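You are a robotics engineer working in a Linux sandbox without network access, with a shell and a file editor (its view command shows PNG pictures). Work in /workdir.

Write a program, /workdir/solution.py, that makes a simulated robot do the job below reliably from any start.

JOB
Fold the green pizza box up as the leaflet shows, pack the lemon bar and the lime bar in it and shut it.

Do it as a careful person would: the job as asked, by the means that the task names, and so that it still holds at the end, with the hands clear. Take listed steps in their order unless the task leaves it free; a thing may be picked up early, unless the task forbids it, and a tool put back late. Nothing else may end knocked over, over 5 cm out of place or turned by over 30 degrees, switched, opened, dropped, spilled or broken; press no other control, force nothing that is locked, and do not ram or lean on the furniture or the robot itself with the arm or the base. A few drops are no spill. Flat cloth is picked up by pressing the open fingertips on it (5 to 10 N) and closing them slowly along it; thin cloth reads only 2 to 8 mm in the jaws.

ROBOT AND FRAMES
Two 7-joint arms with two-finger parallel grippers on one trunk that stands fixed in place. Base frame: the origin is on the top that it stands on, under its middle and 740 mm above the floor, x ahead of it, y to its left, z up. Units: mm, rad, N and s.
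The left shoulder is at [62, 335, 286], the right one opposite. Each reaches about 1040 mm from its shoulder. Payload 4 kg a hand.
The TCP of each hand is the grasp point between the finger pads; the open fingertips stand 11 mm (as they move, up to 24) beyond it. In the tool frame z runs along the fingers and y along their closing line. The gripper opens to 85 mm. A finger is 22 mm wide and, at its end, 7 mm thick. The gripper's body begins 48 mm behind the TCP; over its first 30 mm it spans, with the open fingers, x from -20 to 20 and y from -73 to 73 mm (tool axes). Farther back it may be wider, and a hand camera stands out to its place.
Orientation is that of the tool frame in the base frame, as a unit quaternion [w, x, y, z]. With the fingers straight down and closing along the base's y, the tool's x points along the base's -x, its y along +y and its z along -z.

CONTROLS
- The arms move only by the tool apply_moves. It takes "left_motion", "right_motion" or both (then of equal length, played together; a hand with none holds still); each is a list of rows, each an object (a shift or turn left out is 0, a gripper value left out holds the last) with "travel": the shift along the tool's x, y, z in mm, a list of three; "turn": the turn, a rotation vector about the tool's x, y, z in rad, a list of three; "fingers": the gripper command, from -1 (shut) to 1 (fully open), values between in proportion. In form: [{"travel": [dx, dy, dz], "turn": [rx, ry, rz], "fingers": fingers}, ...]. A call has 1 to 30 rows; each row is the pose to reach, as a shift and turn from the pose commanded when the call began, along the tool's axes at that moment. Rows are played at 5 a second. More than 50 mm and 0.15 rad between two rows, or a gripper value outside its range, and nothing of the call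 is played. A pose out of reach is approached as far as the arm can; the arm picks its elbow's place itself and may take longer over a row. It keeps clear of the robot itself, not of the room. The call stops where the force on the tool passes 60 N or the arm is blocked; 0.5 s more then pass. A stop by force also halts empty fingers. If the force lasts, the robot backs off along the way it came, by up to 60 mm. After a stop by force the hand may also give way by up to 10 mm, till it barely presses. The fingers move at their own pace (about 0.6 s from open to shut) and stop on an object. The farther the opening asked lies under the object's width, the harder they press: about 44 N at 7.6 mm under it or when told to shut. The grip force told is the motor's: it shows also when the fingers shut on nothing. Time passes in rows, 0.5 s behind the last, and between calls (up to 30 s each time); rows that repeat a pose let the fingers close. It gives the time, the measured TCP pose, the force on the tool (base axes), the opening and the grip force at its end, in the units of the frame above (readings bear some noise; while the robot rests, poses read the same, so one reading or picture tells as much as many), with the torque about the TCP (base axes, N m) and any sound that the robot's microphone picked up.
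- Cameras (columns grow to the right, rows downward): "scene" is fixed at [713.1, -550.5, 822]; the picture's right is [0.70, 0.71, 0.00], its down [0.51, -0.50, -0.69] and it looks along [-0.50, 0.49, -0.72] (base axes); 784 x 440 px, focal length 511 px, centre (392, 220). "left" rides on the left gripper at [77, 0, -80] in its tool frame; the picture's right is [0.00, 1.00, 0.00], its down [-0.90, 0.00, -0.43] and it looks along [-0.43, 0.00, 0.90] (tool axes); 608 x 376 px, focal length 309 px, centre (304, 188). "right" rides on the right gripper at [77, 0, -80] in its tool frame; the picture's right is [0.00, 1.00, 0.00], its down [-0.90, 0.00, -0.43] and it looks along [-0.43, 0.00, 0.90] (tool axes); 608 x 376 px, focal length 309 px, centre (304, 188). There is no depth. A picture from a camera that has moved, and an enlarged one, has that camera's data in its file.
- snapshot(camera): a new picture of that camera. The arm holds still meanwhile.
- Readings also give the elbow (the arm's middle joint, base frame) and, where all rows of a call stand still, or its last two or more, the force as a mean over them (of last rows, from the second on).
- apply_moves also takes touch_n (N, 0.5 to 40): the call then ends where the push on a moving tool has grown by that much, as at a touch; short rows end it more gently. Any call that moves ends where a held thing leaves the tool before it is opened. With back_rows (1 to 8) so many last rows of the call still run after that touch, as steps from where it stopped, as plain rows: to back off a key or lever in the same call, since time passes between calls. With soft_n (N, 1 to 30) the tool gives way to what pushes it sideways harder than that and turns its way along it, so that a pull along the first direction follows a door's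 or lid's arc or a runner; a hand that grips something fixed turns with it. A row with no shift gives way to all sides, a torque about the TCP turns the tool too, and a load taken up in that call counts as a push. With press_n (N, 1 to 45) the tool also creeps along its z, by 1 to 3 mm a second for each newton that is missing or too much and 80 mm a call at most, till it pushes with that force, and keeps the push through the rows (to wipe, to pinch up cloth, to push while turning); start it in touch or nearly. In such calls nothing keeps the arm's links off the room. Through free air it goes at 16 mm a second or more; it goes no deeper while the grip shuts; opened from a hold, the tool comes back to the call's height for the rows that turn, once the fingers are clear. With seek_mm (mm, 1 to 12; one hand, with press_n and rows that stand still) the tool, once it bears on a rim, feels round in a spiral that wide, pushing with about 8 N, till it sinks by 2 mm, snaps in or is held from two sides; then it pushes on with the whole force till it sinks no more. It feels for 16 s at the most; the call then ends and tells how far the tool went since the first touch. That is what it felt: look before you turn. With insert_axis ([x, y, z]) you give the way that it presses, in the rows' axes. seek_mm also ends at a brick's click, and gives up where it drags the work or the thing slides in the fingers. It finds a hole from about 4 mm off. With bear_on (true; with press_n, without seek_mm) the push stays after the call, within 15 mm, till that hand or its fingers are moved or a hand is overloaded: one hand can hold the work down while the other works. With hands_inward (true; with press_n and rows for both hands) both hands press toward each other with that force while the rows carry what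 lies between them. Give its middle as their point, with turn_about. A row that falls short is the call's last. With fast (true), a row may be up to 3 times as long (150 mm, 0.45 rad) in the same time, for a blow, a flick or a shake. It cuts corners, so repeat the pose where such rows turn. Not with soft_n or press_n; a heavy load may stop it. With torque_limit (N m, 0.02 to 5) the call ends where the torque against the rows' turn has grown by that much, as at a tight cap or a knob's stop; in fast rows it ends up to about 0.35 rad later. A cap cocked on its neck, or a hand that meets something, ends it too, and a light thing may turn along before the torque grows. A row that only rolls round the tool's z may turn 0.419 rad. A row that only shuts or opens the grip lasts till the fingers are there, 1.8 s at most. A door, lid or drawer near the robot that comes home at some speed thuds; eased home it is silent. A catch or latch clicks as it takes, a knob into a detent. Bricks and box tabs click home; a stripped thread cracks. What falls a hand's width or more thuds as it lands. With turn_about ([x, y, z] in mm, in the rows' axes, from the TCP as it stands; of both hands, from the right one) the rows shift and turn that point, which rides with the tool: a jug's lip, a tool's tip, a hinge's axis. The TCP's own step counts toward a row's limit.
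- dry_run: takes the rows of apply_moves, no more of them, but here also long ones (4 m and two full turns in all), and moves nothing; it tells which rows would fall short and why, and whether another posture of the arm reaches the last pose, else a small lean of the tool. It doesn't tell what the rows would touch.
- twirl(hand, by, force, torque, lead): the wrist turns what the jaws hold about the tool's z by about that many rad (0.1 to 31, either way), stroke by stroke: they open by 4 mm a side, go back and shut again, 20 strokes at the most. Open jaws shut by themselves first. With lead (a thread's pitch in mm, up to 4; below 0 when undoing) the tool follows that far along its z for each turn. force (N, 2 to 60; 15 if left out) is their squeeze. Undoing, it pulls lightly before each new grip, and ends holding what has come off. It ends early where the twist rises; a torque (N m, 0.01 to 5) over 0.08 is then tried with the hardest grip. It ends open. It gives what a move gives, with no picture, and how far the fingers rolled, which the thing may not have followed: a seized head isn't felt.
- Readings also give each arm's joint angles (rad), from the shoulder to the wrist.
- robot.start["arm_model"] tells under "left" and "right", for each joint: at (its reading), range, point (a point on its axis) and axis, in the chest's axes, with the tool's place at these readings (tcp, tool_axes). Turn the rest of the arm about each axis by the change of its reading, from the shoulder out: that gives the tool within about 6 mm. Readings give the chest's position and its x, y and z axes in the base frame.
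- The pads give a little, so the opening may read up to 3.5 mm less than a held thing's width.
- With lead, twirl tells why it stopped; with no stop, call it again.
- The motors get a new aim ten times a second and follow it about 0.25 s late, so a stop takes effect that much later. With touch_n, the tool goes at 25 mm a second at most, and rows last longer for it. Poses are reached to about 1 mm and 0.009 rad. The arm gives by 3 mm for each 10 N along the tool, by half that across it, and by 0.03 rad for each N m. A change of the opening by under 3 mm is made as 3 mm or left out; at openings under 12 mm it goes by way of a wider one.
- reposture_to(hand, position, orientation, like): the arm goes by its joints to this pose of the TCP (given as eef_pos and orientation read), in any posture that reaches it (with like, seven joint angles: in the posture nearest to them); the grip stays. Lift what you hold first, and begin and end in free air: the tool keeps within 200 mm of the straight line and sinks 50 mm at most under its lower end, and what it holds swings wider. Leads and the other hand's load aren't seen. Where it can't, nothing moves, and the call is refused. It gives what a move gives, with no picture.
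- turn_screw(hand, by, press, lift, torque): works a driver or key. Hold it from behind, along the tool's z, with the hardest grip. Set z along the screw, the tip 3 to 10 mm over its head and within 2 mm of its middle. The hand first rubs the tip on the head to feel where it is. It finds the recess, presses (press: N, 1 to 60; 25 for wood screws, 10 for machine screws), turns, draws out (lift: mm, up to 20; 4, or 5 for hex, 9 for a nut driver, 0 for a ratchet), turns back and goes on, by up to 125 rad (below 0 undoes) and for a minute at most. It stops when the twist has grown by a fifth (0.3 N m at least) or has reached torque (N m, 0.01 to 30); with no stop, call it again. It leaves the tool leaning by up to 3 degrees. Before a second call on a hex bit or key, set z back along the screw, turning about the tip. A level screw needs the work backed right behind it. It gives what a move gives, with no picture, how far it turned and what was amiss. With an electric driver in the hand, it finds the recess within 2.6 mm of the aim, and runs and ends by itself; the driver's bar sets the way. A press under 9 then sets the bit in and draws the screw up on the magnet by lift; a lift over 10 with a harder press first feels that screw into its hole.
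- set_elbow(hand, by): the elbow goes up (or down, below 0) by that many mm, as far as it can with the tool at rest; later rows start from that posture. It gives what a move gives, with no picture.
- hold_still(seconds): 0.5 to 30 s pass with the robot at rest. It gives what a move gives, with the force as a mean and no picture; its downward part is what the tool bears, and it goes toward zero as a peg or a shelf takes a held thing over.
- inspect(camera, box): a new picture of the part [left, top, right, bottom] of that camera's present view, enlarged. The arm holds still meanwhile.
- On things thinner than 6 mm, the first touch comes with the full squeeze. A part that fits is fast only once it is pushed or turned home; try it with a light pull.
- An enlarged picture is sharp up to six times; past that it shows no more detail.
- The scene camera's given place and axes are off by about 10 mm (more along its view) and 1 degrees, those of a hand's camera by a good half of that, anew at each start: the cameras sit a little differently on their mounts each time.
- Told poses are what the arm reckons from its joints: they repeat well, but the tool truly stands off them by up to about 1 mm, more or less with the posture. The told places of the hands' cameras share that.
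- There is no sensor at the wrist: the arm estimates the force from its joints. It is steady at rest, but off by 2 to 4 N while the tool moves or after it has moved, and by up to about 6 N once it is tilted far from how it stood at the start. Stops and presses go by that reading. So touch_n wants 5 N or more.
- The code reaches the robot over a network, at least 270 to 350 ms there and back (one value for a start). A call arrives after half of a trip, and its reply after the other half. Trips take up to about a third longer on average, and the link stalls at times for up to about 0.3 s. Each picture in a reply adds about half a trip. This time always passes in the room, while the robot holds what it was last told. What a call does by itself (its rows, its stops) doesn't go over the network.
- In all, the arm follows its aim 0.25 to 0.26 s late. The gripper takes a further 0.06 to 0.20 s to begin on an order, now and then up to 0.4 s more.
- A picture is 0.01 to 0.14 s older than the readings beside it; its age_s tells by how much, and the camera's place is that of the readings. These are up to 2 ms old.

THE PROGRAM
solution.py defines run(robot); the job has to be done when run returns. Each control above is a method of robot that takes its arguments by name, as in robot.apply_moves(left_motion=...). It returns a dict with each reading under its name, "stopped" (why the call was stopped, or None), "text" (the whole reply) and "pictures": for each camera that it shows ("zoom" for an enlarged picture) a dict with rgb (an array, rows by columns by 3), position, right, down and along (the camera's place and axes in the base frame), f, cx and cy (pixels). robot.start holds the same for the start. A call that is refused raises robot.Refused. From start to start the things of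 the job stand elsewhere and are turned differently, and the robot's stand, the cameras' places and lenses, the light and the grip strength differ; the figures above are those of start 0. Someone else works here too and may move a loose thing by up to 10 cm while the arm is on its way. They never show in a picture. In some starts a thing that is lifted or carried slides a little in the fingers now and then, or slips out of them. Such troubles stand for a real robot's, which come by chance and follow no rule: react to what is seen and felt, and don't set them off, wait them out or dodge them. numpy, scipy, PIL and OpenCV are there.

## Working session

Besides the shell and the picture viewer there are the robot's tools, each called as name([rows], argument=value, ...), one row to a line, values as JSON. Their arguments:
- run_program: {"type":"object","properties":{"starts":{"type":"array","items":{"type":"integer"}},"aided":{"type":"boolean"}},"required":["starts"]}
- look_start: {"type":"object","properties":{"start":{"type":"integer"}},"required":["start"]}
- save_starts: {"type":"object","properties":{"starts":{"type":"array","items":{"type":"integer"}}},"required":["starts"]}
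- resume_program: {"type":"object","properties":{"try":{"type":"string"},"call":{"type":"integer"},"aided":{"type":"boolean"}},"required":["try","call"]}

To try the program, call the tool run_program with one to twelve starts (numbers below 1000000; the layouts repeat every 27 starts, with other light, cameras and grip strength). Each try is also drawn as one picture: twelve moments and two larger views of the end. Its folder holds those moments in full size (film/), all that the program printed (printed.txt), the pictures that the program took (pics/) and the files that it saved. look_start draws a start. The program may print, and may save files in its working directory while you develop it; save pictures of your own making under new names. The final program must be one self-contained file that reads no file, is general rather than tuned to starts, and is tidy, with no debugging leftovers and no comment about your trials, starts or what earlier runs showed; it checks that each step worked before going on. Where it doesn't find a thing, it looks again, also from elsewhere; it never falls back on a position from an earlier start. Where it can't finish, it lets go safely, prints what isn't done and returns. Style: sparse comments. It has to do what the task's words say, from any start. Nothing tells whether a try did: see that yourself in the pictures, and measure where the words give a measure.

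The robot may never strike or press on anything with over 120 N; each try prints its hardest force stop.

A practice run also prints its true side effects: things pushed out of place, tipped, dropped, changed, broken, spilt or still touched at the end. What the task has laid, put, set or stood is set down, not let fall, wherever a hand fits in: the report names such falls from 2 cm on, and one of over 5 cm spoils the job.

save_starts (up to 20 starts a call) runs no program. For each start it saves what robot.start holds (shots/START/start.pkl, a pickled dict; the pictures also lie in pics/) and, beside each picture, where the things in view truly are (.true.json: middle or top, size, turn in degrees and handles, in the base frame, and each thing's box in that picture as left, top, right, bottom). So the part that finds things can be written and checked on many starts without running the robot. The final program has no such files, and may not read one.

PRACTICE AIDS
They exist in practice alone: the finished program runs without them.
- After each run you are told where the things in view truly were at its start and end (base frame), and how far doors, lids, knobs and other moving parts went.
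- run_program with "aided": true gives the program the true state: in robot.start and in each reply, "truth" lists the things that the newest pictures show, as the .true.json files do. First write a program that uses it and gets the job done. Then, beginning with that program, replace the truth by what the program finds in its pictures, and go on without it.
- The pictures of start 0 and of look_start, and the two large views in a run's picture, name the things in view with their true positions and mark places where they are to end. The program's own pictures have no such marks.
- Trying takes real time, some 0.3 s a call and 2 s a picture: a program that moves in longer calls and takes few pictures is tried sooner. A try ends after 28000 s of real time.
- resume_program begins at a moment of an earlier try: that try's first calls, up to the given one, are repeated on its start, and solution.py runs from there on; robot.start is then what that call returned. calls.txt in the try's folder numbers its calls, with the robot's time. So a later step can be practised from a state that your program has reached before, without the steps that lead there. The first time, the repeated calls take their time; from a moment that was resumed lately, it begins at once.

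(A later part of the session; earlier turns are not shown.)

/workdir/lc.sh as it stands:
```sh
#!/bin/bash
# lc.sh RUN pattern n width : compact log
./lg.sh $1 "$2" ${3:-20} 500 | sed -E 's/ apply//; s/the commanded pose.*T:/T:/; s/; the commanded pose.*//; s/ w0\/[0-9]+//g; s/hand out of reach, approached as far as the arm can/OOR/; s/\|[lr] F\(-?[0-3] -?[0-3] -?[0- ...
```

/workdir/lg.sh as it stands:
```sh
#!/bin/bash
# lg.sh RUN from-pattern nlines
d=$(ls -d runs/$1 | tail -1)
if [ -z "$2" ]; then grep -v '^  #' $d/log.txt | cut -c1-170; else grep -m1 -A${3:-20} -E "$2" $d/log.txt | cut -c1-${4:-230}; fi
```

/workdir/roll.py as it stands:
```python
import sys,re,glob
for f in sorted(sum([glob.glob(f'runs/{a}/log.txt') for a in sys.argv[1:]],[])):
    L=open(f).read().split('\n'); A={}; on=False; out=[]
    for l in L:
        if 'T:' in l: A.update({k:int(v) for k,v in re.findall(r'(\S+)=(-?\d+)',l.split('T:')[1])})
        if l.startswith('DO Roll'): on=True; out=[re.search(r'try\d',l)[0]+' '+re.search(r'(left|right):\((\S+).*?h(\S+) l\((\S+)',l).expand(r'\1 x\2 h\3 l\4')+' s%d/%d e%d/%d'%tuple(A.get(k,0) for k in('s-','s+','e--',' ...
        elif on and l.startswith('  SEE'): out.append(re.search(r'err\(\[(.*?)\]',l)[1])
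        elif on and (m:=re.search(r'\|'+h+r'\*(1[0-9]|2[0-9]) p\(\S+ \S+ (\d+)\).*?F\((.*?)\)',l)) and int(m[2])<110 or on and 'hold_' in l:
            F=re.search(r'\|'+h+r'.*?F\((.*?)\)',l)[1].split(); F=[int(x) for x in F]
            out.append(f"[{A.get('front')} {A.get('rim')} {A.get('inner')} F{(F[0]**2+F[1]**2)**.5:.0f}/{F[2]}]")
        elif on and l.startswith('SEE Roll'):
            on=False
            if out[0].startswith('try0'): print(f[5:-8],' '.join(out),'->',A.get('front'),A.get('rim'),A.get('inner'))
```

run_program(starts=[57,59,70,69,73,71,76,61,66,78], aided=true)

```text
start 57: the program ran to its end; ended at 1311 s after 762 calls; force stops 0; side effects: none; picture: runs/085_start57/film.png
truly, at the start (base frame, mm): green pizza box middle [202.0, -124.0, 2.0], turned -158.0 degrees; lemon bar middle [236.0, 179.0, 10.0], turned -165.0 degrees; green pizza box inside top [203.0, -126.0, 3.0], turned -158.0 degrees; lime bar middle [-1.0, 116.0, 10.0], turned -96.0 degrees; green pizza box left back ear middle [337.0, -185.0, 2.0], turned to 0.0 degrees (shut 90.0, open 0.0); green pizza box left side middle [297.0, -86.0, 2.0], turned to -0.0 degrees (shut 90.0, open 0.0); green pizza box left lid wing middle [368.0, -287.0, 2.0], turned to 0.0 degrees (shut 90.0, open 0.0); green pizza box left front ear middle [256.0, 14.0, 2.0], turned to -0.0 degrees (shut 90.0, open 0.0); green pizza box back wall middle [243.0, -224.0, 2.0], turned to -0.0 degrees (shut 90.0, open 0.0); green pizza box lid middle [282.0, -318.0, 2.0], turned to -0.0 degrees (shut 90.0, open 0.0); green pizza box front wall middle [162.0, -25.0, 2.0], turned to -0.0 degrees (shut 90.0, open 0.0); green pizza box wall top middle [151.0, 2.0, 2.0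], turned to -0.0 degrees (shut 90.0, open 0.0); green pizza box lid flap middle [318.0, -408.0, 2.0], turned to 0.0 degrees (shut 90.0, open 0.0); green pizza box right back ear middle [148.0, -262.0, 2.0], turned to 0.0 degrees (shut 90.0, open 0.0); green pizza box inner wall middle [140.0, 28.0, 2.0], turned to -0.0 degrees (shut 90.0, open 0.0); green pizza box right side middle [108.0, -163.0, 2.0], turned to -0.0 degrees (shut 90.0, open 0.0)
truly, at the end (base frame, mm): green pizza box middle [224.0, 66.0, 2.0], turned 180.0 degrees; lemon bar middle [-41.0, 220.0, 10.0], turned 90.0 degrees; green pizza box inside top [224.0, 64.0, 3.0], turned 180.0 degrees; lime bar middle [-1.0, 116.0, 10.0], turned -96.0 degrees; green pizza box left front ear middle [275.0, 151.0, 29.0], turned to 76.2 degrees (shut 90.0, open 0.0); green pizza box left side middle [303.0, 65.0, 27.0], turned to 85.8 degrees (shut 90.0, open 0.0); green pizza box left back ear middle [274.0, -12.0, 29.0], turned to 90.6 degrees (shut 90.0, open 0.0); green pizza box lid middle [223.0, -143.0, 2.0], turned to 0.1 degrees (shut 90.0, open 0.0); green pizza box inner wall middle [225.0, 202.0, 52.0], turned to 36.2 degrees (shut 90.0, open 0.0); green pizza box right front ear middle [177.0, 145.0, 27.0], turned to 89.2 degrees (shut 90.0, open 0.0); green pizza box back wall middle [224.0, -41.0, 2.0], turned to -0.1 degrees (shut 90.0, open 0.0); green pizza box left lid wing middle [315.0, -147.0, 2.0], turned to 0.5 degrees (shut 90.0, open 0.0); green pizza box front wall middle [225.0, 171.0, 12.0], turned to 23.9 degrees (shut 90.0, open 0.0); green pizza box wall top middle [225.0, 197.0, 25.0], turned to 21.6 degrees (shut 90.0, open 0.0); green pizza box right back ear middle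 [175.0, -14.0, 27.0], turned to 86.7 degrees (shut 90.0, open 0.0); green pizza box right side middle [147.0, 66.0, 27.0], turned to 89.3 degrees (shut 90.0, open 0.0)
truly, parts that move: green pizza box left back ear turns from 90 (shut) to 0 (open) degrees: 0 at the start, -69.1 to 158.1 on the way, 90.6 at the end; green pizza box left side turns from 90 (shut) to 0 (open) degrees: -0 at the start, -0.1 to 158 on the way, 85.8 at the end; green pizza box left lid wing turns from 90 (shut) to 0 (open) degrees: 0 at the start, 0 to 0.6 on the way, 0.5 at the end; green pizza box left front ear turns from 90 (shut) to 0 (open) degrees: -0 at the start, -69.1 to 158.1 on the way, 76.2 at the end; green pizza box back wall turns from 90 (shut) to 0 (open) degrees: -0 at the start, -4.1 to 0.7 on the way, -0.1 at the end; green pizza box lid turns from 90 (shut) to 0 (open) degrees: -0 at the start, -0.2 to 3.1 on the way, 0.1 at the end; green pizza box front wall turns from 90 (shut) to 0 (open) degrees: -0 at the start, -0.2 to 90.5 on the way, 23.9 at the end; green pizza box wall top turns from 90 (shut) to 0 (open) degrees: -0 at the start, -4.5 to 69.9 on the way, 21.6 at the end
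Stopped: rolling the front wall over does not work
Not done: rolling the front wall over, locking the front wall, folding up a wing, folding up a flap, raising the back wall, packing the bars, bringing the lid down, shutting the lid

start 59: the program ran to its end; ended at 931 s after 398 calls; force stops 0; side effects: none; picture: runs/085_start59/film.png
truly, at the start (base frame, mm): green pizza box middle [50.0, 179.0, 2.0], turned 5.0 degrees; lemon bar middle [18.0, -181.0, 10.0], turned 175.0 degrees; green pizza box inside top [50.0, 180.0, 3.0], turned 5.0 degrees; lime bar middle [272.0, -172.0, 10.0], turned 82.0 degrees; leaflet middle [343.0, 239.0, 133.0], turned -86.0 degrees; loaf tin middle [445.0, -230.0, 35.0], turned -84.0 degrees; green pizza box right side middle [152.0, 187.0, 2.0], turned to -0.0 degrees (shut 90.0, open 0.0); green pizza box right front ear middle [161.0, 80.0, 2.0], turned to -0.0 degrees (shut 90.0, open 0.0)
truly, at the end (base frame, mm): green pizza box middle [210.0, -88.0, 2.0], turned 24.0 degrees; lemon bar middle [-40.0, -196.0, 10.0], turned 180.0 degrees; green pizza box inside top [209.0, -87.0, 3.0], turned 24.0 degrees; lime bar middle [462.0, -40.0, 10.0], turned -60.0 degrees; green pizza box right front ear middle [291.0, -147.0, 29.0], turned to 74.0 degrees (shut 90.0, open 0.0); green pizza box right side middle [282.0, -57.0, 27.0], turned to 85.5 degrees (shut 90.0, open 0.0); green pizza box right back ear middle [224.0, 3.0, 29.0], turned to 91.8 degrees (shut 90.0, open 0.0); green pizza box lid middle [125.0, 103.0, 2.0], turned to 0.1 degrees (shut 90.0, open 0.0); green pizza box inner wall middle [266.0, -214.0, 51.0], turned to 34.5 degrees (shut 90.0, open 0.0); green pizza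 box left front ear middle [199.0, -180.0, 28.0], turned to 87.6 degrees (shut 90.0, open 0.0); green pizza box back wall middle [166.0, 10.0, 2.0], turned to -0.1 degrees (shut 90.0, open 0.0); green pizza box right lid wing middle [208.0, 143.0, 2.0], turned to 0.5 degrees (shut 90.0, open 0.0); green pizza box front wall middle [253.0, -185.0, 12.0], turned to 23.3 degrees (shut 90.0, open 0.0); green pizza box wall top middle [263.0, -208.0, 24.0], turned to 21.7 degrees (shut 90.0, open 0.0); green pizza box left side middle [140.0, -120.0, 27.0], turned to 89.1 degrees (shut 90.0, open 0.0); green pizza box left back ear middle [134.0, -36.0, 28.0], turned to 87.8 degrees (shut 90.0, open 0.0)
truly, parts that move: green pizza box right side turns from 90 (shut) to 0 (open) degrees: -0 at the start, -0 to 154.9 on the way, 85.5 at the end; green pizza box right front ear turns from 90 (shut) to 0 (open) degrees: -0 at the start, -58.8 to 154.4 on the way, 74 at the end; green pizza box right back ear turns from 90 (shut) to 0 (open) degrees: 0 at the start, -58.9 to 160.9 on the way, 91.8 at the end; green pizza box front wall turns from 90 (shut) to 0 (open) degrees: -0 at the start, -0.2 to 90.5 on the way, 23.3 at the end; green pizza box back wall turns from 90 (shut) to 0 (open) degrees: -0 at the start, -3.7 to 0.3 on the way, -0.1 at the end; green pizza box wall top turns from 90 (shut) to 0 (open) degrees: -0 at the start, -4.3 to 71.8 on the way, 21.7 at the end; green pizza box inner wall turns from 90 (shut) to 0 (open) degrees: 0 at the start, 0 to 103.2 on the way, 34.5 at the end; green pizza box right lid wing turns from 90 (shut) to 0 (open) degrees: 0 at the start, 0 to 0.5 on the way, 0.5 at the end
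Stopped: rolling the front wall over does not work
Not done: rolling the front wall over, locking the front wall, folding up a wing, folding up a flap, raising the back wall, packing the bars, bringing the lid down, shutting the lid

start 70: the program ran to its end; ended at 839 s after 362 calls; force stops 0; side effects: none; picture: runs/085_start70/film.png
truly, at the start (base frame, mm): green pizza box middle [48.0, 151.0, 2.0], turned 2.0 degrees; green pizza box inside top [48.0, 152.0, 3.0], turned 2.0 degrees; lime bar middle [263.0, -208.0, 10.0], turned -58.0 degrees; loaf tin middle [445.0, -230.0, 35.0], turned -84.0 degrees; leaflet middle [357.0, 196.0, 133.0], turned -87.0 degrees; green pizza box right front ear middle [154.0, 46.0, 2.0], turned to -0.0 degrees (shut 90.0, open 0.0); green pizza box right side middle [151.0, 154.0, 2.0], turned to -0.0 degrees (shut 90.0, open 0.0)
truly, at the end (base frame, mm): green pizza box middle [209.0, -110.0, 2.0], turned 24.0 degrees; green pizza box inside top [209.0, -109.0, 3.0], turned 24.0 degrees; lime bar middle [203.0, 522.0, 10.0], turned -60.0 degrees; green pizza box right front ear middle [290.0, -168.0, 29.0], turned to 75.5 degrees (shut 90.0, open 0.0); green pizza box right side middle [281.0, -78.0, 27.0], turned to 84.9 degrees (shut 90.0, open 0.0); green pizza box right back ear middle [224.0, -18.0, 30.0], turned to 89.6 degrees (shut 90.0, open 0.0); green pizza box inner wall middle [266.0, -237.0, 52.0], turned to 32.3 degrees (shut 90.0, open 0.0); green pizza box lid middle [124.0, 81.0, 2.0], turned to 0.1 degrees (shut 90.0, open 0.0); green pizza box left front ear middle [198.0, -201.0, 27.0], turned to 89.4 degrees (shut 90.0, open 0.0); green pizza box back wall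 middle [166.0, -12.0, 2.0], turned to -0.1 degrees (shut 90.0, open 0.0); green pizza box right lid wing middle [207.0, 121.0, 2.0], turned to 0.5 degrees (shut 90.0, open 0.0); green pizza box front wall middle [252.0, -206.0, 12.0], turned to 24.0 degrees (shut 90.0, open 0.0); green pizza box wall top middle [262.0, -230.0, 25.0], turned to 20.9 degrees (shut 90.0, open 0.0); green pizza box left side middle [139.0, -141.0, 27.0], turned to 89.9 degrees (shut 90.0, open 0.0); green pizza box left back ear middle [134.0, -59.0, 27.0], turned to 92.5 degrees (shut 90.0, open 0.0); green pizza box left lid wing middle [39.0, 47.0, 2.0], turned to 0.6 degrees (shut 90.0, open 0.0)
truly, parts that move: green pizza box right front ear turns from 90 (shut) to 0 (open) degrees: -0 at the start, -59 to 156.2 on the way, 75.5 at the end; green pizza box right side turns from 90 (shut) to 0 (open) degrees: -0 at the start, -0.1 to 154.9 on the way, 84.9 at the end; green pizza box right back ear turns from 90 (shut) to 0 (open) degrees: 0 at the start, -58.9 to 156.5 on the way, 89.6 at the end; green pizza box back wall turns from 90 (shut) to 0 (open) degrees: -0 at the start, -3.6 to 0.2 on the way, -0.1 at the end; green pizza box front wall turns from 90 (shut) to 0 (open) degrees: -0 at the start, -0.1 to 90.1 on the way, 24 at the end; green pizza box right lid wing turns from 90 (shut) to 0 (open) degrees: 0 at the start, 0 to 0.5 on the way, 0.5 at the end; green pizza box wall top turns from 90 (shut) to 0 (open) degrees: -0 at the start, -4.4 to 76.5 on the way, 20.9 at the end; green pizza box inner wall turns from 90 (shut) to 0 (open) degrees: 0 at the start, 0 to 95.2 on the way, 32.3 at the end
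Stopped: rolling the front wall over does not work
Not done: rolling the front wall over, locking the front wall, folding up a wing, folding up a flap, raising the back wall, packing the bars, bringing the lid down, shutting the lid

start 69: the program ran to its end; ended at 31 s after 17 calls; force stops 0; side effects: none; picture: runs/085_start69/film.png
truly, at the start (base frame, mm): green pizza box middle [217.0, 118.0, 2.0], turned 17.0 degrees; lemon bar middle [22.0, -172.0, 10.0], turned -178.0 degrees; green pizza box inside top [216.0, 120.0, 3.0], turned 17.0 degrees; lime bar middle [317.0, -205.0, 10.0], turned 129.0 degrees; loaf tin middle [495.0, -280.0, 35.0], turned -84.0 degrees; leaflet middle [467.0, 216.0, 133.0], turned -87.0 degrees; green pizza box right side middle [315.0, 148.0, 2.0], turned to -0.0 degrees (shut 90.0, open 0.0); green pizza box right back ear middle [284.0, 250.0, 2.0], turned to 0.0 degrees (shut 90.0, open 0.0); green pizza box right front ear middle [346.0, 45.0, 2.0], turned to -0.0 degrees (shut 90.0, open 0.0); green pizza box inner wall middle [264.0, -39.0, 2.0], turned to 0.0 degrees (shut 90.0, open 0.0); green pizza box back wall middle [186.0, 221.0, 2.0], turned to -0.0 degrees (shut 90.0, open 0.0); green pizza box front wall middle [248.0, 15.0, 2.0], turned to -0.0 degrees (shut 90.0, open 0.0); green pizza box right lid wing middle [243.0, 348.0, 2.0], turned to 0.0 degrees (shut 90.0, open 0.0); green pizza box wall top middle [256.0, -12.0, 2.0], turned to -0.0 degrees (shut 90.0, open 0.0); green pizza box lid middle [156.0, 318.0, 2.0], turned to 0.0 degrees (shut 90.0, open 0.0); green pizza box left side middle [119.0, 89.0, 2.0], turned to -0.0 degrees (shut 90.0, open 0.0)
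truly, at the end (base frame, mm): green pizza box middle [217.0, 118.0, 2.0], turned 17.0 degrees; lemon bar middle [22.0, -172.0, 10.0], turned -178.0 degrees; green pizza box inside top [216.0, 120.0, 3.0], turned 17.0 degrees; lime bar middle [317.0, -205.0, 10.0], turned 129.0 degrees; green pizza box right lid wing middle [243.0, 348.0, 2.0], turned to 0.0 degrees (shut 90.0, open 0.0); green pizza box lid middle [156.0, 318.0, 2.0], turned to 0.0 degrees (shut 90.0, open 0.0); green pizza box lid flap middle [128.0, 412.0, 2.0], turned to 0.0 degrees (shut 90.0, open 0.0); green pizza box right back ear middle [284.0, 250.0, 2.0], turned to 0.0 degrees (shut 90.0, open 0.0); leaflet middle [467.0, 216.0, 133.0], turned -87.0 degrees; green pizza box back wall middle [186.0, 221.0, 2.0], turned to -0.0 degrees (shut 90.0, open 0.0); green pizza box left lid wing middle [68.0, 295.0, 2.0], turned to 0.0 degrees (shut 90.0, open 0.0); loaf tin middle [495.0, -280.0, 35.0], turned -84.0 degrees
truly, parts that move: green pizza box right side turns from 90 (shut) to 0 (open) degrees: -0 at the start, -0 to -0 on the way, -0 at the end; green pizza box right back ear turns from 90 (shut) to 0 (open) degrees: 0 at the start, 0 to 0 on the way, 0 at the end; green pizza box right front ear turns from 90 (shut) to 0 (open) degrees: -0 at the start, -0 to -0 on the way, -0 at the end; green pizza box inner wall turns from 90 (shut) to 0 (open) degrees: 0 at the start, 0 to 0 on the way, 0 at the end; green pizza box back wall turns from 90 (shut) to 0 (open) degrees: -0 at the start, -0 to -0 on the way, -0 at the end; green pizza box front wall turns from 90 (shut) to 0 (open) degrees: -0 at the start, -0 to -0 on the way, -0 at the end; green pizza box right lid wing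 turns from 90 (shut) to 0 (open) degrees: 0 at the start, 0 to 0 on the way, 0 at the end; green pizza box wall top turns from 90 (shut) to 0 (open) degrees: -0 at the start, -0 to -0 on the way, -0 at the end
Stopped: the hands can't get at the box for folding up a side
Not done: folding up a side, turning an ear in, lifting the front wall, rolling the front wall over, locking the front wall, folding up a wing, folding up a flap, raising the back wall, packing the bars, bringing the lid down, shutting the lid

start 73: the program ran to its end; ended at 745 s after 324 calls; force stops 0; side effects: none; picture: runs/085_start73/film.png
truly, at the start (base frame, mm): green pizza box middle [161.0, 137.0, 2.0], turned -3.0 degrees; lemon bar middle [216.0, -281.0, 10.0], turned 22.0 degrees; lime bar middle [42.0, -147.0, 10.0], turned 68.0 degrees; leaflet middle [430.0, 244.0, 133.0], turned -93.0 degrees; loaf tin middle [495.0, -280.0, 35.0], turned -84.0 degrees; green pizza box right side middle [263.0, 131.0, 2.0], turned to -0.0 degrees (shut 90.0, open 0.0); green pizza box right front ear middle [256.0, 24.0, 2.0], turned to -0.0 degrees (shut 90.0, open 0.0); green pizza box right back ear middle [269.0, 238.0, 2.0], turned to 0.0 degrees (shut 90.0, open 0.0)
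truly, at the end (base frame, mm): green pizza box middle [256.0, -22.0, 2.0], turned 24.0 degrees; lemon bar middle [222.0, -321.0, 10.0], turned 60.0 degrees; green pizza box inside top [255.0, -21.0, 3.0], turned 24.0 degrees; lime bar middle [22.0, -162.0, 10.0], turned 30.0 degrees; green pizza box right front ear middle [336.0, -80.0, 29.0], turned to 76.2 degrees (shut 90.0, open 0.0); green pizza box right side middle [327.0, 10.0, 27.0], turned to 85.6 degrees (shut 90.0, open 0.0); green pizza box left back ear middle [179.0, 27.0, 29.0], turned to 92.5 degrees (shut 90.0, open 0.0); green pizza box left front ear middle [244.0, -115.0, 29.0], turned to 86.8 degrees (shut 90.0, open 0.0); green pizza box lid middle [170.0, 169.0, 2.0], turned to 0.1 degrees (shut 90.0, open 0.0); green pizza box back wall middle [212.0, 76.0, 2.0], turned to -0.2 degrees (shut 90.0, open 0.0); green pizza box left lid wing middle [85.0, 134.0, 2.0], turned to 0.6 degrees (shut 90.0, open 0.0); green pizza box front wall middle [299.0, -118.0, 12.0], turned to 24.2 degrees (shut 90.0, open 0.0); green pizza box left side middle [184.0, -54.0, 27.0], turned to 86.2 degrees (shut 90.0, open 0.0); green pizza box right back ear middle [269.0, 70.0, 29.0], turned to 88.6 degrees (shut 90.0, open 0.0); green pizza box right lid wing middle [252.0, 209.0, 2.0], turned to 0.5 degrees (shut 90.0, open 0.0); green pizza box lid flap middle [130.0, 257.0, 2.0], turned to 0.1 degrees (shut 90.0, open 0.0)
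truly, parts that move: green pizza box right side turns from 90 (shut) to 0 (open) degrees: -0 at the start, -0.1 to 159 on the way, 85.6 at the end; green pizza box right front ear turns from 90 (shut) to 0 (open) degrees: -0 at the start, -72.4 to 157.2 on the way, 76.2 at the end; green pizza box right back ear turns from 90 (shut) to 0 (open) degrees: 0 at the start, -72.4 to 155.7 on the way, 88.6 at the end; green pizza box back wall turns from 90 (shut) to 0 (open) degrees: -0 at the start, -3.6 to 0.3 on the way, -0.2 at the end; green pizza box left side turns from 90 (shut) to 0 (open) degrees: -0 at the start, -0.1 to 158.9 on the way, 86.2 at the end; green pizza box left back ear turns from 90 (shut) to 0 (open) degrees: 0 at the start, -69.2 to 162.4 on the way, 92.5 at the end; green pizza box front wall turns from 90 (shut) to 0 (open) degrees: -0 at the start, -0.2 to 90.1 on the way, 24.2 at the end; green pizza box lid turns from 90 (shut) to 0 (open) degrees: 0 at the start, -0.3 to 2.8 on the way, 0.1 at the end
Stopped: rolling the front wall over does not work
Not done: rolling the front wall over, locking the front wall, folding up a wing, folding up a flap, raising the back wall, packing the bars, bringing the lid down, shutting the lid

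start 71: the program ran to its end; ended at 1177 s after 503 calls; force stops 1, the hardest at 61 N; side effects: none; picture: runs/085_start71/film.png
truly, at the start (base frame, mm): green pizza box middle [187.0, 111.0, 2.0], turned -3.0 degrees; lemon bar middle [45.0, -147.0, 10.0], turned 51.0 degrees; green pizza box inside top [188.0, 112.0, 3.0], turned -3.0 degrees; lime bar middle [212.0, -126.0, 10.0], turned 83.0 degrees; leaflet middle [428.0, 165.0, 133.0], turned -89.0 degrees; loaf tin middle [445.0, -230.0, 35.0], turned -84.0 degrees; green pizza box right side middle [289.0, 106.0, 2.0], turned to -0.0 degrees (shut 90.0, open 0.0); green pizza box right back ear middle [294.0, 212.0, 2.0], turned to 0.0 degrees (shut 90.0, open 0.0); green pizza box right front ear middle [284.0, -2.0, 2.0], turned to -0.0 degrees (shut 90.0, open 0.0); green pizza box right lid wing middle [289.0, 319.0, 2.0], turned to 0.0 degrees (shut 90.0, open 0.0); green pizza box back wall middle [193.0, 218.0, 2.0], turned to -0.0 degrees (shut 90.0, open 0.0); green pizza box front wall middle [182.0, 4.0, 2.0], turned to -0.0 degrees (shut 90.0, open 0.0); green pizza box lid middle [198.0, 320.0, 2.0], turned to 0.0 degrees (shut 90.0, open 0.0); green pizza box wall top middle [181.0, -25.0, 2.0], turned to -0.0 degrees (shut 90.0, open 0.0); green pizza box inner wall middle [179.0, -54.0, 2.0], turned to 0.0 degrees (shut 90.0, open 0.0)
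truly, at the end (base frame, mm): green pizza box inside top [197.0, -35.0, 3.0], turned 18.0 degrees; green pizza box lid middle [197.0, -32.0, 51.0], turned to 90.9 degrees (shut 90.0, open 0.0); green pizza box left lid wing middle [128.0, -57.0, 31.0], turned to 88.0 degrees (shut 90.0, open 0.0); green pizza box left side middle [125.0, -60.0, 27.0], turned to 90.0 degrees (shut 90.0, open 0.0); green pizza box wall top middle [222.0, -112.0, 53.0], turned to 81.0 degrees (shut 90.0, open 0.0); green pizza box back wall middle [173.0, 41.0, 27.0], turned to 90.5 degrees (shut 90.0, open 0.0); green pizza box lid flap middle [218.0, -101.0, 28.0], turned to 101.4 degrees (shut 90.0, open 0.0); green pizza box inner wall middle [221.0, -108.0, 28.0], turned to 98.1 degrees (shut 90.0, open 0.0); green pizza box front wall middle [223.0, -115.0, 27.0], turned to 89.5 degrees (shut 90.0, open 0.0); green pizza box right lid wing middle [267.0, -13.0, 31.0], turned to 87.9 degrees (shut 90.0, open 0.0); green pizza box right side middle [271.0, -14.0, 27.0], turned to 89.8 degrees (shut 90.0, open 0.0); leaflet middle [428.0, 165.0, 133.0], turned -89.0 degrees; loaf tin middle [445.0, -230.0, 35.0], turned -84.0 degrees
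truly, parts that move: green pizza box right side turns from 90 (shut) to 0 (open) degrees: -0 at the start, -0.1 to 156.9 on the way, 89.8 at the end; green pizza box right back ear turns from 90 (shut) to 0 (open) degrees: 0 at the start, -65.4 to 156.7 on the way, 90 at the end; green pizza box right front ear turns from 90 (shut) to 0 (open) degrees: -0 at the start, -65.4 to 155.5 on the way, 89.6 at the end; green pizza box right lid wing turns from 90 (shut) to 0 (open) degrees: 0 at the start, -0.1 to 107.2 on the way, 87.9 at the end; green pizza box back wall turns from 90 (shut) to 0 (open) degrees: -0 at the start, -3.6 to 90.5 on the way, 90.5 at the end; green pizza box front wall turns from 90 (shut) to 0 (open) degrees: -0 at the start, -0.2 to 90.5 on the way, 89.5 at the end; green pizza box lid turns from 90 (shut) to 0 (open) degrees: 0 at the start, -0.8 to 90.9 on the way, 90.9 at the end; green pizza box wall top turns from 90 (shut) to 0 (open) degrees: -0 at the start, -0.1 to 81.8 on the way, 81 at the end
The box is folded, holds both bars and is shut.

start 76: the program ran to its end; ended at 716 s after 310 calls; force stops 0; side effects: none; picture: runs/085_start76/film.png
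truly, at the start (base frame, mm): green pizza box middle [215.0, -148.0, 2.0], turned -174.0 degrees; lemon bar middle [206.0, 187.0, 10.0], turned -61.0 degrees; green pizza box inside top [215.0, -150.0, 3.0], turned -174.0 degrees; lime bar middle [199.0, 90.0, 10.0], turned 93.0 degrees; green pizza box left lid wing middle [329.0, -349.0, 2.0], turned to 0.0 degrees (shut 90.0, open 0.0); green pizza box left back ear middle [328.0, -243.0, 2.0], turned to 0.0 degrees (shut 90.0, open 0.0); green pizza box lid middle [238.0, -356.0, 2.0], turned to 0.0 degrees (shut 90.0, open 0.0); green pizza box left side middle [316.0, -137.0, 2.0], turned to -0.0 degrees (shut 90.0, open 0.0); green pizza box left front ear middle [304.0, -30.0, 2.0], turned to -0.0 degrees (shut 90.0, open 0.0); green pizza box back wall middle [227.0, -255.0, 2.0], turned to -0.0 degrees (shut 90.0, open 0.0); green pizza box lid flap middle [248.0, -453.0, 2.0], turned to 0.0 degrees (shut 90.0, open 0.0); green pizza box inner wall middle [197.0, 15.0, 2.0], turned to -0.0 degrees (shut 90.0, open 0.0); green pizza box wall top middle [200.0, -13.0, 2.0], turned to -0.0 degrees (shut 90.0, open 0.0); green pizza box front wall middle [203.0, -42.0, 2.0], turned to -0.0 degrees (shut 90.0, open 0.0); green pizza box right lid wing middle [147.0, -370.0, 2.0], turned to 0.0 degrees (shut 90.0, open 0.0); green pizza box right back ear middle [125.0, -266.0, 2.0], turned to 0.0 degrees (shut 90.0, open 0.0)
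truly, at the end (base frame, mm): green pizza box middle [225.0, 23.0, 2.0], turned 180.0 degrees; lemon bar middle [-20.0, 182.0, 10.0], turned 0.0 degrees; green pizza box inside top [225.0, 21.0, 3.0], turned 180.0 degrees; lime bar middle [80.0, 142.0, 10.0], turned -180.0 degrees; green pizza box left front ear middle [277.0, 106.0, 30.0], turned to 79.3 degrees (shut 90.0, open 0.0); green pizza box left side middle [305.0, 23.0, 27.0], turned to 83.2 degrees (shut 90.0, open 0.0); green pizza box left back ear middle [276.0, -56.0, 30.0], turned to 89.7 degrees (shut 90.0, open 0.0); green pizza box lid middle [225.0, -186.0, 2.0], turned to 0.1 degrees (shut 90.0, open 0.0); green pizza box inner wall middle [226.0, 161.0, 53.0], turned to 36.3 degrees (shut 90.0, open 0.0); green pizza box right front ear middle [175.0, 102.0, 30.0], turned to 89.4 degrees (shut 90.0, open 0.0); green pizza box back wall middle [225.0, -84.0, 2.0], turned to -0.1 degrees (shut 90.0, open 0.0); green pizza box left lid wing middle [317.0, -190.0, 2.0], turned to 0.7 degrees (shut 90.0, open 0.0); green pizza box front wall middle [226.0, 127.0, 13.0], turned to 26.8 degrees (shut 90.0, open 0.0); green pizza box wall top middle [226.0, 153.0, 27.0], turned to 12.8 degrees (shut 90.0, open 0.0); green pizza box right side middle [146.0, 23.0, 27.0], turned to 83.2 degrees (shut 90.0, open 0.0); green pizza box right back ear middle [174.0, -55.0, 30.0], turned to 89.6 degrees (shut 90.0, open 0.0)
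truly, parts that move: green pizza box left lid wing turns from 90 (shut) to 0 (open) degrees: 0 at the start, 0 to 0.7 on the way, 0.7 at the end; green pizza box left back ear turns from 90 (shut) to 0 (open) degrees: 0 at the start, -71.2 to 156.7 on the way, 89.7 at the end; green pizza box lid turns from 90 (shut) to 0 (open) degrees: 0 at the start, -0.4 to 2.9 on the way, 0.1 at the end; green pizza box left side turns from 90 (shut) to 0 (open) degrees: -0 at the start, -0.1 to 158.7 on the way, 83.2 at the end; green pizza box left front ear turns from 90 (shut) to 0 (open) degrees: -0 at the start, -71.3 to 156.3 on the way, 79.3 at the end; green pizza box back wall turns from 90 (shut) to 0 (open) degrees: -0 at the start, -3.8 to 0.4 on the way, -0.1 at the end; green pizza box lid flap turns from 90 (shut) to 0 (open) degrees: 0 at the start, 0 to 0.1 on the way, 0.1 at the end; green pizza box inner wall turns from 90 (shut) to 0 (open) degrees: -0 at the start, -0 to 79.2 on the way, 36.3 at the end
Stopped: rolling the front wall over does not work
Not done: rolling the front wall over, locking the front wall, folding up a wing, folding up a flap, raising the back wall, packing the bars, bringing the lid down, shutting the lid

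start 61: the program ran to its end; ended at 768 s after 336 calls; force stops 0; side effects: none; picture: runs/085_start61/film.png
truly, at the start (base frame, mm): green pizza box middle [101.0, -161.0, 2.0], turned -172.0 degrees; lemon bar middle [104.0, 98.0, 10.0], turned 91.0 degrees; green pizza box inside top [101.0, -163.0, 3.0], turned -172.0 degrees; lime bar middle [70.0, 198.0, 10.0], turned 117.0 degrees; green pizza box left lid wing middle [220.0, -360.0, 2.0], turned to 0.0 degrees (shut 90.0, open 0.0); green pizza box left back ear middle [216.0, -254.0, 2.0], turned to 0.0 degrees (shut 90.0, open 0.0); green pizza box lid flap middle [141.0, -465.0, 2.0], turned to 0.0 degrees (shut 90.0, open 0.0); green pizza box left front ear middle [188.0, -41.0, 2.0], turned to -0.0 degrees (shut 90.0, open 0.0); green pizza box lid middle [128.0, -369.0, 2.0], turned to 0.0 degrees (shut 90.0, open 0.0); green pizza box left side middle [202.0, -148.0, 2.0], turned to -0.0 degrees (shut 90.0, open 0.0)
truly, at the end (base frame, mm): green pizza box middle [150.0, 43.0, 2.0], turned 168.0 degrees; lemon bar middle [-40.0, 162.0, 10.0], turned -150.0 degrees; green pizza box inside top [150.0, 41.0, 3.0], turned 168.0 degrees; lime bar middle [-61.0, 280.0, 10.0], turned 60.0 degrees; green pizza box left front ear middle [217.0, 115.0, 29.0], turned to 78.2 degrees (shut 90.0, open 0.0); green pizza box left side middle [227.0, 26.0, 27.0], turned to 85.3 degrees (shut 90.0, open 0.0); green pizza box right back ear middle [86.0, -25.0, 28.0], turned to 87.9 degrees (shut 90.0, open 0.0); green pizza box lid middle [107.0, -162.0, 2.0], turned to 0.1 degrees (shut 90.0, open 0.0); green pizza box inner wall middle [179.0, 177.0, 52.0], turned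 to 34.9 degrees (shut 90.0, open 0.0); green pizza box right front ear middle [119.0, 131.0, 28.0], turned to 87.1 degrees (shut 90.0, open 0.0); green pizza box right lid wing middle [16.0, -146.0, 2.0], turned to 0.5 degrees (shut 90.0, open 0.0); green pizza box back wall middle [128.0, -62.0, 2.0], turned to -0.1 degrees (shut 90.0, open 0.0); green pizza box front wall middle [172.0, 145.0, 12.0], turned to 23.9 degrees (shut 90.0, open 0.0); green pizza box right side middle [74.0, 59.0, 27.0], turned to 87.4 degrees (shut 90.0, open 0.0); green pizza box wall top middle [177.0, 170.0, 25.0], turned to 21.0 degrees (shut 90.0, open 0.0); green pizza box left back ear middle [183.0, -45.0, 29.0], turned to 89.2 degrees (shut 90.0, open 0.0)
truly, parts that move: green pizza box left lid wing turns from 90 (shut) to 0 (open) degrees: 0 at the start, 0 to 0.2 on the way, 0.2 at the end; green pizza box left back ear turns from 90 (shut) to 0 (open) degrees: 0 at the start, -54.4 to 156.2 on the way, 89.2 at the end; green pizza box lid flap turns from 90 (shut) to 0 (open) degrees: 0 at the start, 0 to 0.1 on the way, 0.1 at the end; green pizza box left front ear turns from 90 (shut) to 0 (open) degrees: -0 at the start, -54.4 to 156.7 on the way, 78.2 at the end; green pizza box lid turns from 90 (shut) to 0 (open) degrees: 0 at the start, -0.5 to 0.3 on the way, 0.1 at the end; green pizza box left side turns from 90 (shut) to 0 (open) degrees: -0 at the start, -0 to 153.6 on the way, 85.3 at the end; green pizza box inner wall turns from 90 (shut) to 0 (open) degrees: 0 at the start, 0 to 101 on the way, 34.9 at the end; green pizza box back wall turns from 90 (shut) to 0 (open) degrees: -0 at the start, -0.5 to 0.5 on the way, -0.1 at the end
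Stopped: rolling the front wall over does not work
Not done: rolling the front wall over, locking the front wall, folding up a wing, folding up a flap, raising the back wall, packing the bars, bringing the lid down, shutting the lid

start 66: the program ran to its end; ended at 838 s after 375 calls; force stops 0; side effects: none; picture: runs/085_start66/film.png
truly, at the start (base frame, mm): green pizza box middle [188.0, -116.0, 2.0], turned -167.0 degrees; lemon bar middle [226.0, 226.0, 10.0], turned -40.0 degrees; green pizza box inside top [189.0, -117.0, 3.0], turned -167.0 degrees; lime bar middle [115.0, 125.0, 10.0], turned -11.0 degrees; green pizza box left back ear middle [312.0, -196.0, 2.0], turned to 0.0 degrees (shut 90.0, open 0.0); green pizza box left side middle [288.0, -92.0, 2.0], turned to -0.0 degrees (shut 90.0, open 0.0); green pizza box left front ear middle [263.0, 12.0, 2.0], turned to -0.0 degrees (shut 90.0, open 0.0); green pizza box left lid wing middle [326.0, -301.0, 2.0], turned to 0.0 degrees (shut 90.0, open 0.0); green pizza box back wall middle [213.0, -220.0, 2.0], turned to -0.0 degrees (shut 90.0, open 0.0); green pizza box lid middle [236.0, -319.0, 2.0], turned to 0.0 degrees (shut 90.0, open 0.0); green pizza box front wall middle [164.0, -11.0, 2.0], turned to -0.0 degrees (shut 90.0, open 0.0); green pizza box wall top middle [157.0, 17.0, 2.0], turned to -0.0 degrees (shut 90.0, open 0.0); green pizza box inner wall middle [151.0, 45.0, 2.0], turned to 0.0 degrees (shut 90.0, open 0.0)
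truly, at the end (base frame, mm): green pizza box middle [225.0, 28.0, 2.0], turned -179.0 degrees; green pizza box inside top [225.0, 27.0, 3.0], turned -179.0 degrees; green pizza box right lid wing middle [153.0, 25.0, 30.0], turned to 88.0 degrees (shut 90.0, open 0.0); green pizza box left lid wing middle [298.0, 28.0, 30.0], turned to 88.0 degrees (shut 90.0, open 0.0); green pizza box right side middle [149.0, 27.0, 27.0], turned to 90.2 degrees (shut 90.0, open 0.0); green pizza box left side middle [302.0, 30.0, 27.0], turned to 90.6 degrees (shut 90.0, open 0.0); green pizza box lid middle [225.0, 24.0, 50.0], turned to 91.3 degrees (shut 90.0, open 0.0); green pizza box wall top middle [224.0, 107.0, 53.0], turned to 79.2 degrees (shut 90.0, open 0.0); green pizza box lid flap middle [224.0, 95.0, 27.0], turned to 101.3 degrees (shut 90.0, open 0.0); green pizza box inner wall middle [224.0, 103.0, 29.0], turned to 99.8 degrees (shut 90.0, open 0.0); green pizza box back wall middle [227.0, -53.0, 27.0], turned to 90.5 degrees (shut 90.0, open 0.0); green pizza box front wall middle [224.0, 110.0, 27.0], turned to 89.6 degrees (shut 90.0, open 0.0); leaflet middle [-198.0, -267.0, 133.0], turned 98.0 degrees
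truly, parts that move: green pizza box left back ear turns from 90 (shut) to 0 (open) degrees: 0 at the start, -69.4 to 157.7 on the way, 90.2 at the end; green pizza box left side turns from 90 (shut) to 0 (open) degrees: -0 at the start, -0.1 to 158.1 on the way, 90.6 at the end; green pizza box left front ear turns from 90 (shut) to 0 (open) degrees: -0 at the start, -69.4 to 158.1 on the way, 89.6 at the end; green pizza box left lid wing turns from 90 (shut) to 0 (open) degrees: 0 at the start, -0.1 to 103.9 on the way, 88 at the end; green pizza box back wall turns from 90 (shut) to 0 (open) degrees: -0 at the start, -4.6 to 90.5 on the way, 90.5 at the end; green pizza box lid turns from 90 (shut) to 0 (open) degrees: 0 at the start, -0.7 to 91.3 on the way, 91.3 at the end; green pizza box front wall turns from 90 (shut) to 0 (open) degrees: -0 at the start, -0 to 90 on the way, 89.6 at the end; green pizza box wall top turns from 90 (shut) to 0 (open) degrees: -0 at the start, -0 to 80 on the way, 79.2 at the end
The box is folded, holds both bars and is shut.

start 78: the program ran to its end; ended at 634 s after 282 calls; force stops 0; side effects: none; picture: runs/085_start78/film.png
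truly, at the start (base frame, mm): green pizza box middle [232.0, -163.0, 2.0], turned 179.0 degrees; lemon bar middle [255.0, 114.0, 10.0], turned 42.0 degrees; green pizza box inside top [232.0, -165.0, 3.0], turned 179.0 degrees; lime bar middle [124.0, 127.0, 10.0], turned -9.0 degrees; green pizza box left lid wing middle [321.0, -377.0, 2.0], turned to 0.0 degrees (shut 90.0, open 0.0); green pizza box left back ear middle [333.0, -271.0, 2.0], turned to 0.0 degrees (shut 90.0, open 0.0); green pizza box lid middle [230.0, -372.0, 2.0], turned to 0.0 degrees (shut 90.0, open 0.0); green pizza box lid flap middle [229.0, -470.0, 2.0], turned to 0.0 degrees (shut 90.0, open 0.0); green pizza box back wall middle [231.0, -270.0, 2.0], turned to -0.0 degrees (shut 90.0, open 0.0); green pizza box left front ear middle [335.0, -57.0, 2.0], turned to -0.0 degrees (shut 90.0, open 0.0); green pizza box left side middle [334.0, -164.0, 2.0], turned to -0.0 degrees (shut 90.0, open 0.0); green pizza box right lid wing middle [138.0, -375.0, 2.0], turned to 0.0 degrees (shut 90.0, open 0.0); green pizza box inner wall middle [234.0, 2.0, 2.0], turned to 0.0 degrees (shut 90.0, open 0.0)
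truly, at the end (base frame, mm): green pizza box middle [238.0, 41.0, 2.0], turned 168.0 degrees; lemon bar middle [222.0, 320.0, 10.0], turned 90.0 degrees; green pizza box inside top [238.0, 39.0, 3.0], turned 168.0 degrees; lime bar middle [124.0, 127.0, 10.0], turned -9.0 degrees; green pizza box left front ear middle [305.0, 114.0, 29.0], turned to 75.4 degrees (shut 90.0, open 0.0); green pizza box left side middle [315.0, 25.0, 27.0], turned to 86.2 degrees (shut 90.0, open 0.0); green pizza box left back ear middle [271.0, -46.0, 29.0], turned to 89.4 degrees (shut 90.0, open 0.0); green pizza box lid middle [196.0, -164.0, 2.0], turned to 0.1 degrees (shut 90.0, open 0.0); green pizza box inner wall middle [267.0, 176.0, 51.0], turned to 33.8 degrees (shut 90.0, open 0.0); green pizza box right front ear middle [208.0, 128.0, 27.0], turned to 87.5 degrees (shut 90.0, open 0.0); green pizza box back wall middle [216.0, -64.0, 2.0], turned to -0.1 degrees (shut 90.0, open 0.0); green pizza box left lid wing middle [285.0, -186.0, 2.0], turned to 0.5 degrees (shut 90.0, open 0.0); green pizza box front wall middle [260.0, 144.0, 12.0], turned to 23.4 degrees (shut 90.0, open 0.0); green pizza box wall top middle [265.0, 169.0, 24.0], turned to 22.0 degrees (shut 90.0, open 0.0); green pizza box right back ear middle [175.0, -26.0, 27.0], turned to 89.3 degrees (shut 90.0, open 0.0); green pizza box right side middle [163.0, 57.0, 27.0], turned to 89.2 degrees (shut 90.0, open 0.0)
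truly, parts that move: green pizza box left lid wing turns from 90 (shut) to 0 (open) degrees: 0 at the start, 0 to 0.5 on the way, 0.5 at the end; green pizza box left back ear turns from 90 (shut) to 0 (open) degrees: 0 at the start, -73.2 to 156.6 on the way, 89.4 at the end; green pizza box lid turns from 90 (shut) to 0 (open) degrees: 0 at the start, -0.5 to 0.2 on the way, 0.1 at the end; green pizza box lid flap turns from 90 (shut) to 0 (open) degrees: 0 at the start, 0 to 0.1 on the way, 0.1 at the end; green pizza box back wall turns from 90 (shut) to 0 (open) degrees: -0 at the start, -0.4 to 0.5 on the way, -0.1 at the end; green pizza box left front ear turns from 90 (shut) to 0 (open) degrees: -0 at the start, -73.3 to 156.8 on the way, 75.4 at the end; green pizza box left side turns from 90 (shut) to 0 (open) degrees: -0 at the start, -0.1 to 159.3 on the way, 86.2 at the end; green pizza box right lid wing turns from 90 (shut) to 0 (open) degrees: 0 at the start, 0 to 0.2 on the way, 0.2 at the end
Stopped: rolling the front wall over does not work
Not done: rolling the front wall over, locking the front wall, folding up a wing, folding up a flap, raising the back wall, packing the bars, bringing the lid down, shutting the lid
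```

```bash
cd /workdir; python3 roll.py '085*' | cut -c1-200; ./lc.sh 085_start76 'DO Roll try0' 14 170 | tail -8; ./lc.sh 085_start78 'DO Roll try0' 14 170 | tail -8
```

```text
085_start57 try0 left x-23 h-90 l-8 s90/91 e90/92  0.8  1.5 -0.1 [85 6 5 F2/1] [90 69 10 F3/3] [90 70 107 F18/12] [90 70 107 F18/12] -> 51 46 63
085_start59 try0 left x20 h-90 l0 s89/91 e88/88  0.4 -0.2 -0.2 [86 6 5 F1/1] [90 69 10 F2/2] [89 72 102 F28/21] [89 72 103 F28/20] -> 51 46 60
085_start61 try0 left x-23 h90 l-8 s90/88 e90/87  0.1 -0.4 -0.2 [86 6 5 F2/2] [90 69 10 F4/1] [89 72 100 F15/13] [89 72 100 F14/13] -> 51 46 59
085_start66 try0 left x-20 h90 l0 s92/92 e90/90 -0.2  0.5 -0.  [86 6 5 F1/1] [90 70 10 F1/-1] [90 77 104 F16/10] [90 80 101 F16/9] -> 90 80 99
085_start70 try0 left x20 h-90 l0 s92/90 e90/90  0.  -1.  -0.5 [86 6 5 F3/0] [90 68 10 F3/1] [89 76 93 F27/24] [89 75 95 F27/23] -> 50 44 55
085_start71 try0 right x20 h-90 l0 s90/91 e86/89  0.2  0.4 -0.3 [86 6 5 F4/1] [90 70 9 F2/2] [90 70 109 F15/9] [90 74 106 F14/6] -> 90 76 103
085_start73 try0 right x-23 h90 l-8 s92/92 e91/91 -0.3  0.   0.2 [86 5 4 F2/0] [90 69 11 F4/1] [89 74 98 F21/18] [89 74 99 F20/18] -> 51 44 58
085_start76 try0 left x-20 h90 l0 s92/88 e90/89 -1.2  0.4  0.3 [86 6 5 F1/0] [90 70 10 F0/1] [89 86 78 F20/18] [89 86 79 F20/18] -> 50 49 45
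085_start78 try0 left x23 h90 l8 s92/90 e89/88 -0.4  1.8 -0.  [86 5 4 F2/1] [90 69 10 F2/2] [90 69 107 F13/9] [90 69 107 F13/9] -> 51 47 63
  #189 438s |r*7 p(291 -256 26) F(0 -2 12) 
  #190 440s |r*5 p(291 -256 26) F(-1 -2 34) 
  #193 443s |l*4 p(281 122 39) F(1 0 0) |r F(-1 -2 34) 
  #194 447s |l*16 p(280 8 105) F(0 1 0) |r F(-1 -2 34)  T: inner=5 rim=6 front=86
  #195 451s |l*15 p(280 -49 89) F(0 0 1) |r F(-1 -2 33)  T: inner=10 rim=70 front=90
  #196 457s |l*27 p(281 -25 54) F(-4 -20 18) |r F(-2 6 34)  T: lid=3 back=-4 inner=78 rim=86 front=89 s+=90 box(260 -82 179)
  #197 461s hold_ |l F(-4 -20 18) |r F(-2 6 34)  T: inner=79
  #198 463s |l*7 p(279 -53 70) F(1 1 -2) |r F(-2 6 35)  T: lid=1 back=-1 inner=45 rim=49 front=51 s+=89 e+-=88
  #162 368s |r*5 p(236 -221 28) F(0 -1 33) 
  #165 371s |l*4 p(288 42 40) F(-3 0 0) |r F(0 -1 34) 
  #166 375s |l*16 p(242 -63 104) F(1 2 1) |r F(0 -1 33)  T: inner=4 rim=5 e+-=89 front=86
  #167 378s |l*15 p(219 -116 89) F(1 2 2) |r F(0 -1 33)  T: inner=10 rim=69 front=90
  #168 385s |l*27 p(232 -89 48) F(-6 -12 9) |r F(1 3 36)  T: inner=107 box(230 -156 154)
  #169 388s hold_ |l F(-5 -12 9) |r F(1 4 36) 
  #170 391s |l*7 p(218 -119 70) F(0 0 -2) |r F(1 3 36) 
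  #171 392s |l*4 p(217 -119 144) F(-2 -1 -2) |r*4 p(235 -220 133) F(2 0 -2)  T: inner=63 rim=47 e+-=88 front=51 box(230 -157 154)
```

```bash
cd /workdir && ls src && wc -l src/*.py && cat mk.sh && grep -n "^class \|^def " src/d_jobs.py
```

```text
a_geom.py
b_vision.py
c_arms.py
d_jobs.py
e_plan.py
f_pilot.py
g_job.py
  296 src/a_geom.py
  377 src/b_vision.py
  124 src/c_arms.py
  413 src/d_jobs.py
  156 src/e_plan.py
  233 src/f_pilot.py
  398 src/g_job.py
 1997 total
#!/bin/bash
cat src/[a-z]_*.py "$@" > solution.py; python3 -m py_compile solution.py && wc -l solution.py
18:class Way(NamedTuple):
28:def over(pose):
32:def toward(heading, length):
36:def stances(leans):
44:def holders(places, angles, leans=(10, 18)):
54:class Step:
67:class Fold(Step):
112:class Ear(Step):
154:class LiftFront(Step):
182:class Roll(Step):
225:class Lock(Step):
256:def pinches(wall):
266:class RaiseBack(Step):
300:def bar_grip(lean):
306:def grip_strain(things, pose, spots):
315:class Pack(Step):
336:def lid_point(back, lid, along, inward):
341:class LowerLid(Step):
375:class PressLid(Step):
404:def stages():
```

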